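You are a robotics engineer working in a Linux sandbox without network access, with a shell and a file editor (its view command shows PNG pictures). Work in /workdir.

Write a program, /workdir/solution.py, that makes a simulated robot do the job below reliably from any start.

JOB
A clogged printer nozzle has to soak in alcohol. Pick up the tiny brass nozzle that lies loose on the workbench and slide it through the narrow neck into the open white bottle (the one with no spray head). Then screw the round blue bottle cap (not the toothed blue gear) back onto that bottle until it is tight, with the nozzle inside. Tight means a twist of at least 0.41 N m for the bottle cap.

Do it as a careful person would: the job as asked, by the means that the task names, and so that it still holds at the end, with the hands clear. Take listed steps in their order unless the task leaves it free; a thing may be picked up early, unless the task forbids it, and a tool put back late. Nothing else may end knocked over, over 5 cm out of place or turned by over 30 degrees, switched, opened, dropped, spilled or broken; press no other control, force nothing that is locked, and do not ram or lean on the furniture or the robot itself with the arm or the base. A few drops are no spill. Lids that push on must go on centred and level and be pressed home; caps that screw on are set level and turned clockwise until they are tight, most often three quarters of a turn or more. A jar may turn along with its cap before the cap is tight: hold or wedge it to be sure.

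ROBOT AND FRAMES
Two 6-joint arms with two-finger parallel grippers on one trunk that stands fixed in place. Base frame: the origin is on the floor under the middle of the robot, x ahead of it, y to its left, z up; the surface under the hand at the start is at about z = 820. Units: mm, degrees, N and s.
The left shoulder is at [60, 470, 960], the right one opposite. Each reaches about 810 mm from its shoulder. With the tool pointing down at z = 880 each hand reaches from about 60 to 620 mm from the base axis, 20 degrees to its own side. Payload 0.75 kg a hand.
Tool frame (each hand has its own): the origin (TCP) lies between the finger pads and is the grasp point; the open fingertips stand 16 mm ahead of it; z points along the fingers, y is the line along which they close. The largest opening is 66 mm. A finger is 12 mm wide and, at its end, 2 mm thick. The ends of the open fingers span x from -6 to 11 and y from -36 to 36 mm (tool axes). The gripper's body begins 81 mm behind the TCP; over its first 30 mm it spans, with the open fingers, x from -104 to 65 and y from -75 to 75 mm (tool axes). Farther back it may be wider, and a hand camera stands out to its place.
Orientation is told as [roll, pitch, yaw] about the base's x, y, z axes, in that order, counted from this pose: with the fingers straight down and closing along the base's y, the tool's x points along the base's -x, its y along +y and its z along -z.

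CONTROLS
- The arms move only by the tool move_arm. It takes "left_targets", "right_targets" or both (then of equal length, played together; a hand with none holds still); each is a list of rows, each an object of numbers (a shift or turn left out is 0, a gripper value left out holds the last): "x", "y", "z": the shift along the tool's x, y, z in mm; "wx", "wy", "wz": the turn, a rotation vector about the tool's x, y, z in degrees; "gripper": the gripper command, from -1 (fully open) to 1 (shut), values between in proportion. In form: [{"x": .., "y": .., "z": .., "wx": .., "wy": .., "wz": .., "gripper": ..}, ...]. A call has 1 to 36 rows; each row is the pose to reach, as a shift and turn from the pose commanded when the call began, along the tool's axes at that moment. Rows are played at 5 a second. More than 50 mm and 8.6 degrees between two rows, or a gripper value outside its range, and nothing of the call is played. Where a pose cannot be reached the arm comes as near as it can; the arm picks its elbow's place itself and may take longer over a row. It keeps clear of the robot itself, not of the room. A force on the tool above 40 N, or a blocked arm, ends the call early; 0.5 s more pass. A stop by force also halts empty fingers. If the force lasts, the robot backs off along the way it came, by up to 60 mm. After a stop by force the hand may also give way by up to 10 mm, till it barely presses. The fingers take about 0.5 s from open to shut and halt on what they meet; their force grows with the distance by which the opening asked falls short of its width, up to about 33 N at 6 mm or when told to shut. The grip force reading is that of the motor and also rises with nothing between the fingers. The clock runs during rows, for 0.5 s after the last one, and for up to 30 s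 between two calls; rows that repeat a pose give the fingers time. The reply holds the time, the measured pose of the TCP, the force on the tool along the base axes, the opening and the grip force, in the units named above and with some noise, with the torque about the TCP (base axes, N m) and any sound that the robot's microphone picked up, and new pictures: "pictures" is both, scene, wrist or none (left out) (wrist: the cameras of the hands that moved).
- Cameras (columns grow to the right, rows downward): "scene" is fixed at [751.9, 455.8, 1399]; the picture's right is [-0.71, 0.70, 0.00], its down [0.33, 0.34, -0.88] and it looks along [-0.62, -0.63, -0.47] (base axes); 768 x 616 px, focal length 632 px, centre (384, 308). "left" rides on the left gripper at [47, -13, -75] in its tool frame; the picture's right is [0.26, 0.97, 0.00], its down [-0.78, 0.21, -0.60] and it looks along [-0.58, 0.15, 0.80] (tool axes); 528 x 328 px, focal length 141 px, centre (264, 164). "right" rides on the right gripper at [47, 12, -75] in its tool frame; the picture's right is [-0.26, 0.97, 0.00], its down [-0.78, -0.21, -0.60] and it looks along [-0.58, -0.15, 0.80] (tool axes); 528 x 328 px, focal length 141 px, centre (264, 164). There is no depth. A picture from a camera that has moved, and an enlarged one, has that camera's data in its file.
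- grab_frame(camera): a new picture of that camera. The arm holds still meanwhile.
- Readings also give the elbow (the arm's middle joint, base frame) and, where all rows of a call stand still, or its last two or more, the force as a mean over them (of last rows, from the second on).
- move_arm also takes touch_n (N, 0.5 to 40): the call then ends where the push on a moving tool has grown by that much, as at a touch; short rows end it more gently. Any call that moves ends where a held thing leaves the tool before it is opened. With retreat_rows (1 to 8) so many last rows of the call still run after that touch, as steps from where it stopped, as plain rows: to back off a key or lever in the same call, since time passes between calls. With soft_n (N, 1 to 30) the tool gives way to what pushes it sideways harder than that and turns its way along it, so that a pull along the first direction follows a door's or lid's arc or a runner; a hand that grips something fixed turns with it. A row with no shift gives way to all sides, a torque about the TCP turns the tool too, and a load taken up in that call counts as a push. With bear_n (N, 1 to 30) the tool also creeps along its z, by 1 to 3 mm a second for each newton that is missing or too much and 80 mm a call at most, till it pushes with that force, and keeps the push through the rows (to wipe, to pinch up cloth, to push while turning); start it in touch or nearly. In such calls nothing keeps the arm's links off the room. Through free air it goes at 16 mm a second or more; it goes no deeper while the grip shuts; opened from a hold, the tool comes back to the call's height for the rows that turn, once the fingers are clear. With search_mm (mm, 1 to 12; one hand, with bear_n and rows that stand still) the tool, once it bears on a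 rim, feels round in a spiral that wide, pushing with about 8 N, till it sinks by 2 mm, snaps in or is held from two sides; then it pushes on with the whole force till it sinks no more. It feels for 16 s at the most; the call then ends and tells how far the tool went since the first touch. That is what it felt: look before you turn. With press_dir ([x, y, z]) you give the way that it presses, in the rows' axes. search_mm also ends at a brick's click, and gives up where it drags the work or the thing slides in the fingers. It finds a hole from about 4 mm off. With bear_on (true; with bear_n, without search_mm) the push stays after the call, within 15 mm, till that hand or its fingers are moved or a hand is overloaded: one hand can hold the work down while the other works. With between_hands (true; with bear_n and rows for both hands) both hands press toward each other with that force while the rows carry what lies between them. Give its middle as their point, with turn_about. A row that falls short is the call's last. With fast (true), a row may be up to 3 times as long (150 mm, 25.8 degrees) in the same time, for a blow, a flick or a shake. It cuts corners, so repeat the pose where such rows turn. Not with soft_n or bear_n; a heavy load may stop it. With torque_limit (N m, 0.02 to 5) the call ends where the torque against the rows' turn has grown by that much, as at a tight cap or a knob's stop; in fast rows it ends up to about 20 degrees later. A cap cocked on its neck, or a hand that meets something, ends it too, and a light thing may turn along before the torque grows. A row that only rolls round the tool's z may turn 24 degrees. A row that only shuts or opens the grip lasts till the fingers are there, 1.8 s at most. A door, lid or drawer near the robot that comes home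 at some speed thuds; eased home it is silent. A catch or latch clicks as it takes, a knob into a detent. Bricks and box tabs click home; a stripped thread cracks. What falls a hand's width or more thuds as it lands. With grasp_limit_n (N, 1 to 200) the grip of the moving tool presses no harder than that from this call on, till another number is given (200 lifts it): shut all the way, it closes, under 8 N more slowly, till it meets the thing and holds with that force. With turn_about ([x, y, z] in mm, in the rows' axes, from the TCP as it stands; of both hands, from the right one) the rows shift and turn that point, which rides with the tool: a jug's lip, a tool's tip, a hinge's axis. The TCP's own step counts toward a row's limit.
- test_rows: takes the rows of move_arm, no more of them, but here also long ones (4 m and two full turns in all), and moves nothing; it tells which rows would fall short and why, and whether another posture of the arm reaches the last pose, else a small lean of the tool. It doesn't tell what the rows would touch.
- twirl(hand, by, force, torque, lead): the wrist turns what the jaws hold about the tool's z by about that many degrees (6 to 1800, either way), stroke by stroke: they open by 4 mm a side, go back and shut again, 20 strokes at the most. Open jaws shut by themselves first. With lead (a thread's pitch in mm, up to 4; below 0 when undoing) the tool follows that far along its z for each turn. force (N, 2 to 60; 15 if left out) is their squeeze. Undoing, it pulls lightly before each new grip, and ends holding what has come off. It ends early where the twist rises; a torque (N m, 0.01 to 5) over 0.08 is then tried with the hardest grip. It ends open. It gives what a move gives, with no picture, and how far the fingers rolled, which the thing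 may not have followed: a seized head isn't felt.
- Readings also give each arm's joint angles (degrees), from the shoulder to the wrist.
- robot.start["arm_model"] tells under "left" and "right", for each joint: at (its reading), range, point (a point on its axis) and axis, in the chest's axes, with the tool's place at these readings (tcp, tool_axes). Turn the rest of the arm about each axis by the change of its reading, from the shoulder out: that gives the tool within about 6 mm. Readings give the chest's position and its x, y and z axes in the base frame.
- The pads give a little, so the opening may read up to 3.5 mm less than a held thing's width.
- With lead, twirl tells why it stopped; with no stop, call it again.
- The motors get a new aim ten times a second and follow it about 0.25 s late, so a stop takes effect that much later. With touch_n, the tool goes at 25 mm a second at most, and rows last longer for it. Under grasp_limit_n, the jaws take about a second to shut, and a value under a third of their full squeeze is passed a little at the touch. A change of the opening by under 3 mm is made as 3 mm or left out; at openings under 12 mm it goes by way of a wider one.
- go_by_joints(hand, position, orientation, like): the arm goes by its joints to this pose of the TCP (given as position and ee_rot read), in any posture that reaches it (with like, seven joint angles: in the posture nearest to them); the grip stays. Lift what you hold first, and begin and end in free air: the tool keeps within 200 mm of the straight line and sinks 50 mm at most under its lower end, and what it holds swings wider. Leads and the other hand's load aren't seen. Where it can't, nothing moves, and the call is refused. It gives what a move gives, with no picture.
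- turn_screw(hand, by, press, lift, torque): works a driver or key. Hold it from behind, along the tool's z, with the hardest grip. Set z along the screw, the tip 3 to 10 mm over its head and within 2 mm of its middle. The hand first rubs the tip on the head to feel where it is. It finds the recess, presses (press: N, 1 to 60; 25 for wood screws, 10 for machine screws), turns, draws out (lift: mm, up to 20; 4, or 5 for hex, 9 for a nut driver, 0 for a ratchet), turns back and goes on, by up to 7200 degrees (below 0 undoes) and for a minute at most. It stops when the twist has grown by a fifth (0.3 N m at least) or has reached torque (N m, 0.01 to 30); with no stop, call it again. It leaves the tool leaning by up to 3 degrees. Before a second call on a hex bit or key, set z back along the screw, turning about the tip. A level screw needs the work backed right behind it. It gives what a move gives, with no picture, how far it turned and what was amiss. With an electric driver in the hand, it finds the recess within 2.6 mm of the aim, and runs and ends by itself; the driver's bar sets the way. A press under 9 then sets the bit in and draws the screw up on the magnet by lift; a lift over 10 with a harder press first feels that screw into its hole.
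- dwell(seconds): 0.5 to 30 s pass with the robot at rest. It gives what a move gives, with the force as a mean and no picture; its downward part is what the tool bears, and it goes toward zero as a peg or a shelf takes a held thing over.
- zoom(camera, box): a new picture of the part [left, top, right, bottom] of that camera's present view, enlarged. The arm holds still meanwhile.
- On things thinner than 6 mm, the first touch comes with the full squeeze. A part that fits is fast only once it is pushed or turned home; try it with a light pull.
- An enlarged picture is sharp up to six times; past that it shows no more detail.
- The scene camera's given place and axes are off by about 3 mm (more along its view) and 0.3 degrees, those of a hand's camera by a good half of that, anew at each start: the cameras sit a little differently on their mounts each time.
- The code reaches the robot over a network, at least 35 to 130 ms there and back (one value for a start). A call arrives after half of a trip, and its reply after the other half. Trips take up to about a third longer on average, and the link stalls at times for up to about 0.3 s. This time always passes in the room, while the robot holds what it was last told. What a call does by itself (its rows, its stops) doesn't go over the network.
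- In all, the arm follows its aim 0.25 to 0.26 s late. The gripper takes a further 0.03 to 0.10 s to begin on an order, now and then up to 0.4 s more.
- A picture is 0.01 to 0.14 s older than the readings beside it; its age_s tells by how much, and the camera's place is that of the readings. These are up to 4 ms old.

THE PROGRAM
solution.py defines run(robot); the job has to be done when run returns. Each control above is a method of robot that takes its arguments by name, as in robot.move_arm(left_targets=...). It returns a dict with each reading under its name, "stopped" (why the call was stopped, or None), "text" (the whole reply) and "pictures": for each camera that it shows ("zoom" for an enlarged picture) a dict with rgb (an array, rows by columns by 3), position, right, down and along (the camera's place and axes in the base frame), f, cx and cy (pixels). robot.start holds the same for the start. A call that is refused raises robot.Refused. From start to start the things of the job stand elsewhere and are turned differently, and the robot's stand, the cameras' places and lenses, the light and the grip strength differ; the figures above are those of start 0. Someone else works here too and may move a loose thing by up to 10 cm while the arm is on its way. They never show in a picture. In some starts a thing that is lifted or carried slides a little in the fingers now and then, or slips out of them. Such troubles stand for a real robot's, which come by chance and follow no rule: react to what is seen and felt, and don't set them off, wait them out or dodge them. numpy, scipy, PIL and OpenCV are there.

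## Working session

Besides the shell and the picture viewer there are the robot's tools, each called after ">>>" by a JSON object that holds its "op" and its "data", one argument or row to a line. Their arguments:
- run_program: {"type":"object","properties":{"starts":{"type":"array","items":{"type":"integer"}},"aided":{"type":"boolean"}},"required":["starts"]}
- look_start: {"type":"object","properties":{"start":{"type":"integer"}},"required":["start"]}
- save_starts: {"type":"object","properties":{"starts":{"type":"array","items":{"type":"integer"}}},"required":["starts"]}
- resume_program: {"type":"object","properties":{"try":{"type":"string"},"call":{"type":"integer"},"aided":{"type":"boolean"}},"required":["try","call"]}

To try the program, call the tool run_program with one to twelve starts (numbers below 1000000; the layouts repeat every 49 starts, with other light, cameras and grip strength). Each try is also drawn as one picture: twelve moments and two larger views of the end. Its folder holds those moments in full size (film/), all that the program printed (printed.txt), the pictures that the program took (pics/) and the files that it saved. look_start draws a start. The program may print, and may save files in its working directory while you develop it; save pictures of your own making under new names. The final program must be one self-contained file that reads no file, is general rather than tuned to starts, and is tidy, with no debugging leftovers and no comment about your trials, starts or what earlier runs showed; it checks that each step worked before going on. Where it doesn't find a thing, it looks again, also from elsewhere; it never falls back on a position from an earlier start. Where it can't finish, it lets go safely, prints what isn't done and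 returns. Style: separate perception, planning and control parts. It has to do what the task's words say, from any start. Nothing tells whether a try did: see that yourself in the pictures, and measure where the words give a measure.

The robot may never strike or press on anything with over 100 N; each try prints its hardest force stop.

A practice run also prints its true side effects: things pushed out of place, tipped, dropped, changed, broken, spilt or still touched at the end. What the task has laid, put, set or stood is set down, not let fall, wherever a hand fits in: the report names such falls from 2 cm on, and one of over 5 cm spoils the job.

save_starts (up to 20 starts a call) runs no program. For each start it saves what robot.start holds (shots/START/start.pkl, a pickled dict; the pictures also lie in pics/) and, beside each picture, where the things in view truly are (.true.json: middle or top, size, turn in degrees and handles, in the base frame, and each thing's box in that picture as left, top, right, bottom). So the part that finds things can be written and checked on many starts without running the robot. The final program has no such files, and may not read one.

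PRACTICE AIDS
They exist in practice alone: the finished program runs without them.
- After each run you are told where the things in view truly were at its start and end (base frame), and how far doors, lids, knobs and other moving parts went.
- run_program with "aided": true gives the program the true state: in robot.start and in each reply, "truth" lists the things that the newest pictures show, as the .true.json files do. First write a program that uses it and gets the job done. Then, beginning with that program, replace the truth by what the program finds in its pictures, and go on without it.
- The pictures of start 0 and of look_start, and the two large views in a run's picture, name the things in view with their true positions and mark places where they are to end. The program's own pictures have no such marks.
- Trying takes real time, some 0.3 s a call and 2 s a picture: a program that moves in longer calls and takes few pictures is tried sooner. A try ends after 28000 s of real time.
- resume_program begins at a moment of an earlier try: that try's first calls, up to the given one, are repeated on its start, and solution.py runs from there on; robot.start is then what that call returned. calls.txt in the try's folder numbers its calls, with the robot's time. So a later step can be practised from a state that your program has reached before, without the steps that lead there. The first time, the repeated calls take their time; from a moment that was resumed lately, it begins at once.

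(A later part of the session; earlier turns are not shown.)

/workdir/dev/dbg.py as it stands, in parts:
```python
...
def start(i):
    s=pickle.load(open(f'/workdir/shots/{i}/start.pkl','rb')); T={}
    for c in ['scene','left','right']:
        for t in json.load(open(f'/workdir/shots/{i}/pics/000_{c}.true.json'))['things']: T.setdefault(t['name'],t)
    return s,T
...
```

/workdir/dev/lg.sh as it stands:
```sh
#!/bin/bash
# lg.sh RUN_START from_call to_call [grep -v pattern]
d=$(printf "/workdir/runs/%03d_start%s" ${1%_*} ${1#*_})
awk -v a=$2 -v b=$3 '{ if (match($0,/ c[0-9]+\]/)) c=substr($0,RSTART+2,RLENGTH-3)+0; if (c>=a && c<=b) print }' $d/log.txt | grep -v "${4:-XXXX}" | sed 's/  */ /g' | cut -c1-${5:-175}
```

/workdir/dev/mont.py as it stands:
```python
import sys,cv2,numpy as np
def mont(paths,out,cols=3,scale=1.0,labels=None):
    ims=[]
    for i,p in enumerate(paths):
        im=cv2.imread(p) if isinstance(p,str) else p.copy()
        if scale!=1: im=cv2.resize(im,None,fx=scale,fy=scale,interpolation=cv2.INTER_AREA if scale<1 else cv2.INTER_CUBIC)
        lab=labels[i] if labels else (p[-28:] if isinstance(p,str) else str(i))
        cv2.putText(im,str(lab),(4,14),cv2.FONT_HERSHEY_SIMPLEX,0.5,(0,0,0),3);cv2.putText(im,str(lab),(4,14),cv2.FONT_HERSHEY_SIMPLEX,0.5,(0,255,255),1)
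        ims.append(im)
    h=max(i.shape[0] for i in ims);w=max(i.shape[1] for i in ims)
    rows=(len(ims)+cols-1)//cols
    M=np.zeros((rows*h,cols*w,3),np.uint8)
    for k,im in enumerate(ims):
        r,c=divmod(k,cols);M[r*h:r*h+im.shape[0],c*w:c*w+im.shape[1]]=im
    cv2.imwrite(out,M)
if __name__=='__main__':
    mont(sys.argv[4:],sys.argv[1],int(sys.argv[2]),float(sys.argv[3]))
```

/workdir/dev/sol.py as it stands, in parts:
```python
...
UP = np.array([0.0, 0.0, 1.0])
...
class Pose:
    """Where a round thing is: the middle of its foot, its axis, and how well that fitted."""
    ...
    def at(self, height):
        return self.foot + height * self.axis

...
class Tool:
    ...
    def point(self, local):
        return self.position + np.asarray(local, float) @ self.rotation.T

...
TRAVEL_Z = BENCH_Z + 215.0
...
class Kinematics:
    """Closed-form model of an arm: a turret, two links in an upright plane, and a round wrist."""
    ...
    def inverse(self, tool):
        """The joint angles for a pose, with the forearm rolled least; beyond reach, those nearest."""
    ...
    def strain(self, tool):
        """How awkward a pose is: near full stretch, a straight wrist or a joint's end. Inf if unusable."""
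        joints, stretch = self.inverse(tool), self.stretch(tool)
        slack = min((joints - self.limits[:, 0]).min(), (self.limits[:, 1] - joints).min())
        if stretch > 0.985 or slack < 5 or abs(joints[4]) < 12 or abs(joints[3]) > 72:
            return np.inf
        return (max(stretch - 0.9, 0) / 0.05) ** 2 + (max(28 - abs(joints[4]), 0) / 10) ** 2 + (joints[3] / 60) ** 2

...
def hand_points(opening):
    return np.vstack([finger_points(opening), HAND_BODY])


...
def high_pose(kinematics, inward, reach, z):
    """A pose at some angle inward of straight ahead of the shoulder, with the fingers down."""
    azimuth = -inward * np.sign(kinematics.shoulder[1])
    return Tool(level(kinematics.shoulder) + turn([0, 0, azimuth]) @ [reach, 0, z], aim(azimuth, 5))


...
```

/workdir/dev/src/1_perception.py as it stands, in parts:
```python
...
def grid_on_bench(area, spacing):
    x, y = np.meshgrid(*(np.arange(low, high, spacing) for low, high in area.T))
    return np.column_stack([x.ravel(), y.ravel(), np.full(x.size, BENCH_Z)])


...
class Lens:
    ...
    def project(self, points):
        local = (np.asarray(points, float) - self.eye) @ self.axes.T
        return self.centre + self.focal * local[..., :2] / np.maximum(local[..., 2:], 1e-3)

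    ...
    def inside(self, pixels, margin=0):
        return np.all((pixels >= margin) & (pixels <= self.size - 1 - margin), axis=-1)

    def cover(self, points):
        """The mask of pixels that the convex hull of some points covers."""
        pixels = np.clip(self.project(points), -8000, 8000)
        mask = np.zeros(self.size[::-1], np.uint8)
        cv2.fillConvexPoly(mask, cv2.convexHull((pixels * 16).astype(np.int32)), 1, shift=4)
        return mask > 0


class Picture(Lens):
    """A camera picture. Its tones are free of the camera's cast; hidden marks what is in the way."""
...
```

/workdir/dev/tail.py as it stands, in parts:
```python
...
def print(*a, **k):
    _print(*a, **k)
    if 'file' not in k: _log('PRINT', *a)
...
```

```bash
cd /workdir/dev; ./lg.sh 21_12 0 52 "plan_\|TRUE\|move \|nozzle" 150 | grep scene; python dbg.py 21_12 0,17,18,32,21,27 420 w; ./lg.sh 21_12 118 260 "plan_\|move " 150 | grep -v "hand None" | head -50
```

```text
[ 0.0 c2] = fit_bottle #0 scene Pose([475.4 -50.3 813.6] [ 0.1 0.3 57.3] q0.95) moved [ 3.5 11.5 -6.4]
[ 12.8 c10] = fit_bottle #2 scene Pose([475.5 -50.5 813.7] [-0. 0.3 57.3] q0.95) moved [ 3.9 10.2 -6.3]
[ 35.7 c29] = fit_bottle #10 scene Pose([475.3 -50.3 813.7] [ 0.1 0.2 57.3] q0.94) moved [ 4. 10.2 -6.3]
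[ 56.4 c50] = fit_bottle #17 scene None
[ 56.4 c52] = fit_bottle #18 scene None
[147.6 c123] > find_bottle
[147.6 c124] = fit_bottle #46 scene None
[147.6 c126] = fit_bottle #47 scene None
[147.6 c127] = fit_bottle #48 scene None
[147.6 c128] = fit_bottle #49 scene None
[170.0 c147] = fit_bottle #59 hand Pose([513.9 -33.5 824.4] [-1.9 0.2 57.3] q0.92) moved [-5.7 3.9 4.3]
[170.0 c147] > find_cap
[170.0 c149] = fit_cap #60 scene Pose([359.8 -76.5 817. ] [-0.1 -0.7 57.3] q1.00) moved [-0.8 -6.7 -3. ]
[170.0 c149] = find_cap Pose([359. -80.3 820. ] [ 0. 0. 57.3] q0.00)
[179.9 c153] > pick Pose([359. -80.3 820. ] [ 0. 0. 57.3] q0.00)
[181.4 c154] grip r 50.0 -> 50.2 force 0.1
[184.7 c155] > confirm_bottle right
[184.7 c156] = fit_bottle #61 scene Pose([529.6 -2.3 813.6] [-0.1 0.3 57.3] q0.93) moved [14.3 35.2 -6.4]
[184.7 c156] !! confirm_bottle the bottle is not where it was
[184.7 c156] !! pick the bottle is not where it was
[184.7 c156] !! pick_up the bottle is not where it was
[184.7 c156] !! screw_cap_on the bottle is not where it was
[184.7 c156] PRINT Setback: the bottle is not where it was.
[184.7 c156] > step_back
[184.7 c156] > release
[189.8 c158] > leave
[189.8 c158] > screw_cap_on
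[189.8 c158] > find_bottle
[189.8 c159] = fit_bottle #62 scene None
[189.8 c161] = fit_bottle #63 scene None
[189.8 c162] = fit_bottle #64 scene None
[189.8 c163] = fit_bottle #65 scene None
[212.3 c182] = fit_bottle #75 hand Pose([515. -34.1 825.4] [-2. 0.2 57.3] q0.93) moved [-5. 3.6 5.3]
[212.3 c182] > pick_up (.)
[212.3 c182] > find_cap
[212.3 c184] = fit_cap #76 scene Pose([359.8 -76.5 817. ] [-0.1 -0.7 57.3] q1.00) moved [-0.8 -6.7 -3. ]
[212.3 c184] = find_cap Pose([359. -80.3 820. ] [ 0. 0. 57.3] q0.00)
[221.8 c188] > pick Pose([359. -80.3 820. ] [ 0. 0. 57.3] q0.00)
[223.1 c189] grip r 50.0 -> 50.2 force 0.0
[226.3 c190] > confirm_bottle right
[226.3 c191] = fit_bottle #77 scene Pose([529.5 -2.3 813.6] [-0.1 0.3 57.3] q0.94) moved [12.4 36.4 -6.4]
[226.3 c191] !! confirm_bottle the bottle is not where it was
[226.3 c191] !! pick the bottle is not where it was
[226.3 c191] !! pick_up the bottle is not where it was
[226.3 c191] !! screw_cap_on the bottle is not where it was
[226.3 c191] PRINT Setback: the bottle is not where it was.
[226.3 c191] > step_back
[226.3 c191] > release
[234.0 c195] > leave
[234.0 c195] > screw_cap_on
[234.0 c195] > find_bottle
[234.0 c196] = fit_bottle #78 scene None
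[234.0 c198] = fit_bottle #79 scene None
[234.0 c199] = fit_bottle #80 scene None
[234.0 c200] = fit_bottle #81 scene None
```

View /workdir/dev/m1.png

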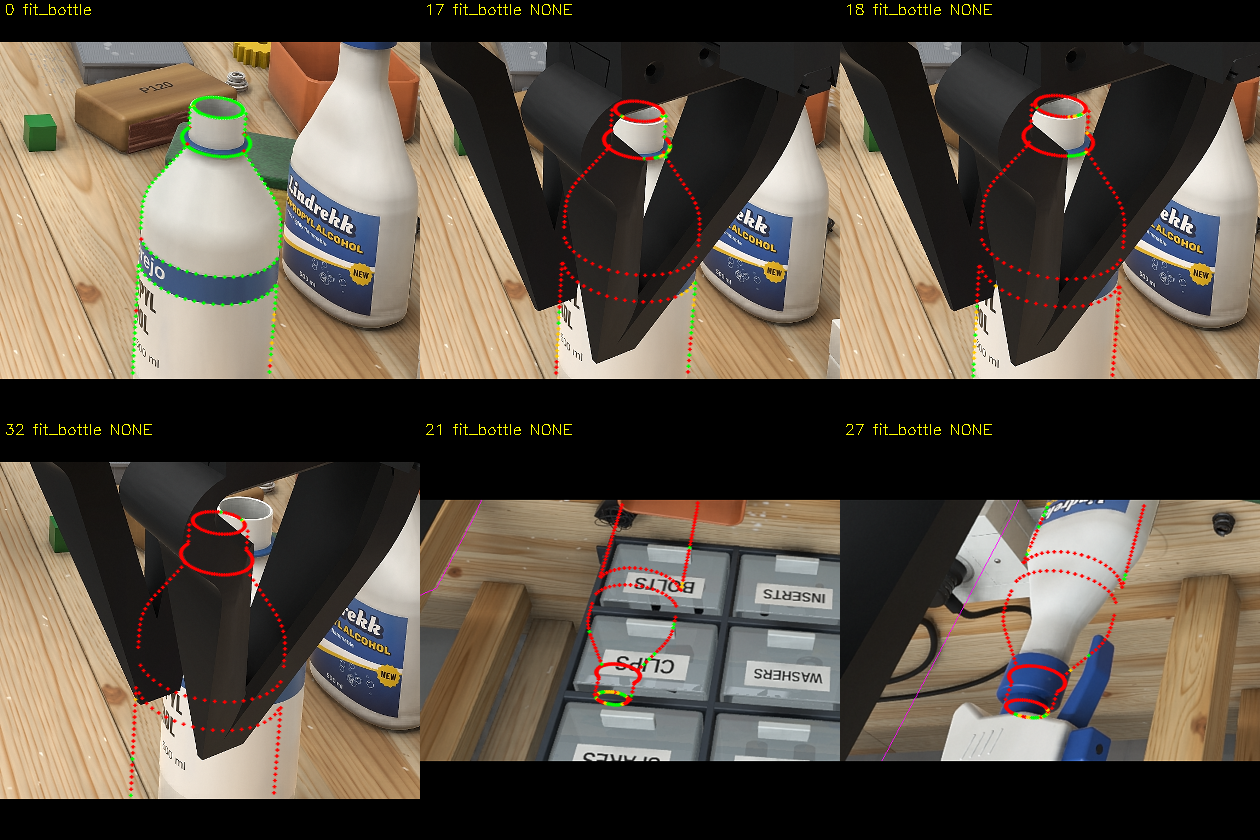

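```bash
cd /workdir/dev; cat > t.py <<'EOF'
from dbg import *
np.set_printoptions(precision=0)
zone=np.vstack([grid_on_bench(np.array([[270.,-280],[540,300]]),20)+h*UP for h in (10,170)])
for i in range(35):
    s,T=start(i); P=Picture(s['pictures']['scene']); out=[]
    px=P.project(zone); ins=P.inside(px)
    b=Pose(np.r_[T['alcohol bottle']['centre'][:2],820.],UP)
    for side in ('left','right'):
        K=Kinematics(s,side); o=[]
        for inward,reach,z in ((18,290,90),(0,240,120),(0,160,120),(-25,240,120)):
            t=high_pose(K,inward,reach,TRAVEL_Z+z)
            pts=t.point(hand_points(66)); front=(pts-P.eye)@P.axes[2]>30
            m=P.cover(pts[front]) if front.any() else np.zeros(P.size[::-1],bool)
            c,r=px[ins].astype(int).T
            o.append('%3d'%(100*m[r,c].mean()))
        out.append(' '.join(o))
    print(i,P.eye,'seen %d%%'%(100*ins.mean()),'bottle in',P.inside(P.project([b.at(178),b.at(90),b.foot])).astype(int),'| L',out[0],'| R',out[1], s['left_position'],s['right_position'])
EOF
python t.py
```

```text
0 [ 752.  456. 1399.] seen 92% bottle in [1 1 1] | L   0   0   0   0 | R   0   0   0   0 [266.6, 233.8, 1185.6] [300.2, -470.0, 1158.1]
1 [ 540.  612. 1371.] seen 83% bottle in [1 1 0] | L   2   0   0   0 | R   0   0   0   0 [257.8, 133.7, 1184.8] [268.7, -110.1, 1184.5]
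2 [ 558.  818. 1306.] seen 100% bottle in [1 1 1] | L   0   0   0   0 | R   0   0   0   0 [286.3, 209.2, 1185.9] [300.4, -470.5, 1157.9]
3 [ 528.  660. 1298.] seen 87% bottle in [1 1 1] | L   0   0   0   0 | R   0   0   0   0 [267.7, 113.4, 1183.7] [268.9, -109.2, 1183.7]
4 [ 871. -612. 1200.] seen 79% bottle in [1 1 1] | L   0   0   0   0 | R   0   0   0   0 [301.1, 186.6, 1184.7] [300.7, -470.3, 1157.8]
5 [ 904.  615. 1431.] seen 100% bottle in [1 1 1] | L   0   0   0   0 | R   0   0   0   0 [254.2, 140.8, 1185.2] [300.5, -470.1, 1158.2]
6 [-148. -873. 1205.] seen 99% bottle in [1 1 1] | L   0   0   0   0 | R   0   0   0   0 [262.5, 124.0, 1184.4] [300.3, -470.0, 1158.4]
7 [ 646. -778. 1402.] seen 88% bottle in [1 1 1] | L   0   0   0   0 | R   0   0   0   0 [304.0, 183.1, 1185.3] [300.7, -470.2, 1158.3]
8 [-230.  535. 1245.] seen 95% bottle in [1 1 1] | L   0   0   0   0 | R   0   0   0   0 [300.7, 187.1, 1184.6] [300.3, -470.0, 1158.4]
9 [ 806.  730. 1206.] seen 97% bottle in [1 1 1] | L   0   0   0   0 | R   0   0   0   0 [301.0, 470.5, 1184.2] [258.8, -131.6, 1184.6]
10 [ 693.  588. 1258.] seen 96% bottle in [1 1 1] | L   0   0   0   0 | R   0   0   0   0 [262.5, 124.1, 1184.3] [300.7, -470.2, 1157.9]
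11 [ 938.  274. 1303.] seen 87% bottle in [1 1 1] | L   0   0   0   0 | R   0   0   0   0 [261.5, 124.9, 1184.7] [300.5, -469.9, 1158.3]
12 [ 246. -626. 1274.] seen 81% bottle in [1 1 1] | L   0   0   0   0 | R  55  99  69 100 [300.4, 470.5, 1158.3] [264.6, -119.2, 1184.7]
13 [-376.  502. 1375.] seen 100% bottle in [1 1 1] | L   0   0   0   0 | R   0   0   0   0 [265.4, 235.3, 1185.9] [300.7, -470.1, 1158.0]
14 [-282. -418. 1270.] seen 90% bottle in [1 1 1] | L   0   0   0   0 | R   0   0   0   0 [300.4, 470.0, 1158.5] [253.9, -141.0, 1184.9]
15 [ 683. -852. 1270.] seen 90% bottle in [1 1 1] | L   0   0   0   0 | R   0   0   0   0 [265.1, 118.3, 1184.4] [300.8, -470.2, 1158.4]
16 [-413.  340. 1210.] seen 100% bottle in [1 1 1] | L   0   0   0   0 | R   0   0   0   0 [304.8, 182.0, 1185.2] [300.4, -470.3, 1158.3]
17 [ 599.  582. 1355.] seen 78% bottle in [1 1 1] | L   0   0   0   0 | R   0   0   0   0 [270.0, 107.5, 1183.3] [263.4, -121.1, 1185.1]
18 [ 933.  565. 1394.] seen 100% bottle in [1 1 1] | L   0   0   0   0 | R   0   0   0   0 [286.3, 210.0, 1185.3] [300.4, -470.0, 1158.4]
19 [ 779.  888. 1497.] seen 99% bottle in [1 1 1] | L   0   0   0   0 | R   0   0   0   0 [260.2, 129.0, 1184.6] [300.7, -470.1, 1158.0]
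20 [ 714. -838. 1272.] seen 87% bottle in [1 1 1] | L   0   0   0   0 | R   0   0   0   0 [287.1, 208.8, 1185.6] [300.3, -469.5, 1158.1]
21 [ 867.  665. 1378.] seen 96% bottle in [1 1 1] | L   0   0   0   0 | R   0   0   0   0 [300.8, 470.1, 1157.8] [266.3, -115.5, 1185.1]
22 [ 791.  738. 1400.] seen 93% bottle in [1 1 1] | L   0   0   0   0 | R   0   0   0   0 [300.9, 470.5, 1158.2] [300.3, -469.9, 1158.3]
23 [ 822.  737. 1279.] seen 89% bottle in [1 1 1] | L   0   0   0   0 | R   0   0   0   0 [301.2, 470.1, 1184.0] [290.9, -202.1, 1185.8]
24 [ -35. -912. 1258.] seen 100% bottle in [1 1 1] | L   0   0   0   0 | R   0   0   1   0 [260.0, 129.3, 1184.7] [300.4, -470.2, 1158.2]
25 [ 653. -853. 1217.] seen 88% bottle in [1 1 1] | L   0   0   0   0 | R   0   0   0   0 [250.7, 145.8, 1185.0] [300.2, -469.7, 1158.5]
26 [ 830.  526. 1348.] seen 96% bottle in [1 1 1] | L   0   0   0   0 | R   0   0   0   0 [258.9, 131.8, 1185.3] [300.4, -469.5, 1158.2]
27 [ 974.  509. 1342.] seen 97% bottle in [1 1 1] | L   0   0   0   0 | R   0   0   0   0 [277.3, 221.5, 1184.9] [300.3, -470.1, 1158.4]
28 [ 285.  636. 1312.] seen 91% bottle in [1 1 1] | L  77  98  46 100 | R   0   0   0   0 [262.1, 125.7, 1185.0] [300.6, -470.3, 1158.3]
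29 [-148. -481. 1266.] seen 83% bottle in [1 1 1] | L   0   0   0   0 | R   0   0   0   0 [300.2, 470.6, 1157.9] [255.7, -136.8, 1185.5]
30 [-395.  362. 1380.] seen 100% bottle in [1 1 1] | L   0   0   0   0 | R   0   0   0   0 [269.1, 229.6, 1185.4] [300.5, -470.4, 1157.7]
31 [ 942.  360. 1412.] seen 89% bottle in [1 1 1] | L   0   0   0   0 | R   0   0   0   0 [300.6, 470.3, 1157.5] [267.9, -231.7, 1185.8]
32 [ 641. -941. 1230.] seen 92% bottle in [1 1 1] | L   0   0   0   0 | R   0   0   0   0 [252.2, 143.9, 1184.9] [300.3, -470.1, 1158.3]
33 [ 673. -925. 1408.] seen 92% bottle in [1 1 1] | L   0   0   0   0 | R   0   0   0   0 [280.4, 217.3, 1185.6] [300.5, -469.9, 1158.3]
34 [ 649.  896. 1281.] seen 96% bottle in [1 1 1] | L   0   0   0   0 | R   0   0   0   0 [300.9, 470.4, 1158.4] [260.8, -126.5, 1185.1]
```

```bash
cd /workdir/dev; grep -h heard ../runs/02*/log.txt | head -20; cat > t.py <<'EOF'
from dbg import *
np.set_printoptions(precision=0)
zone=np.vstack([grid_on_bench(np.array([[270.,-280],[540,300]]),20)+h*UP for h in (10,170)])
for i in (12,28,29,14,8,24,1):
    s,T=start(i); P=Picture(s['pictures']['scene']); out=[]
    px=P.project(zone); ins=P.inside(px)
    for side in ('left','right'):
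        K=Kinematics(s,side); o=[]
        for inward,reach,z in ((18,290,90),(40,220,90),(55,220,90),(70,220,90),(55,160,90),(55,300,90),(70,300,90)):
            t=high_pose(K,inward,reach,TRAVEL_Z+z)
            pts=t.point(hand_points(66)); front=(pts-P.eye)@P.axes[2]>30
            m=P.cover(pts[front]) if front.any() else np.zeros(P.size[::-1],bool)
            c,r=px[ins].astype(int).T
            o.append('%3d'%(100*m[r,c].mean()))
            if i==12 and side=='left': print(t.position,K.inverse(t),K.strain(t))
        out.append(' '.join(o))
    print(i,P.eye,'| L',out[0],'| R',out[1])
print(K.limits)
EOF
python t.py
```

```text
[ 56.8 c48]         TEXT heard: thud, thud, thud
[ 336.  380. 1125.] [ 18. -15.  94.  -0.  96.  -0.] 0.0
[ 228.  328. 1125.] [ 40. -28. 104.  -0.  99.  -0.] 0.0
[ 186.  290. 1125.] [ 55. -28. 104.  -0.  99.   0.] 0.0
[ 135.  263. 1125.] [ 70. -28. 104.  -0.  99.   0.] 0.0
[ 152.  339. 1125.] [ 55. -39. 111.  -0. 103.   0.] 0.0
[ 232.  224. 1125.] [ 55. -13.  92.  -0.  96.   0.] 0.0
[ 163.  188. 1125.] [ 70. -13.  92.  -0.  96.  -0.] 0.0
12 [ 246. -626. 1274.] | L   0   0   0   0   0   0   0 | R  55  16   0   0   0   5   0
28 [ 285.  636. 1312.] | L  77   7   0   0   0   2   0 | R   0   0   0   0   0   0   0
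29 [-148. -481. 1266.] | L   0   0   0   0   0   0   0 | R   0   1   7  20  10   2  14
14 [-282. -418. 1270.] | L   0   0   0   0   0   0   0 | R   0   0   1   5   1   0   3
8 [-230.  535. 1245.] | L   0   0   0   6   4   0   3 | R   0   0   0   0   0   0   0
24 [ -35. -912. 1258.] | L   0   0   0   0   0   0   0 | R   0   7   5   1   9   0   0
1 [ 540.  612. 1371.] | L   2   0   0   0   0   0   0 | R   0   0   0   0   0   0   0
[[-175.  175.]
 [-104.   70.]
 [   2.  178.]
 [-175.  175.]
 [-105.  126.]
 [-175.  175.]]
```

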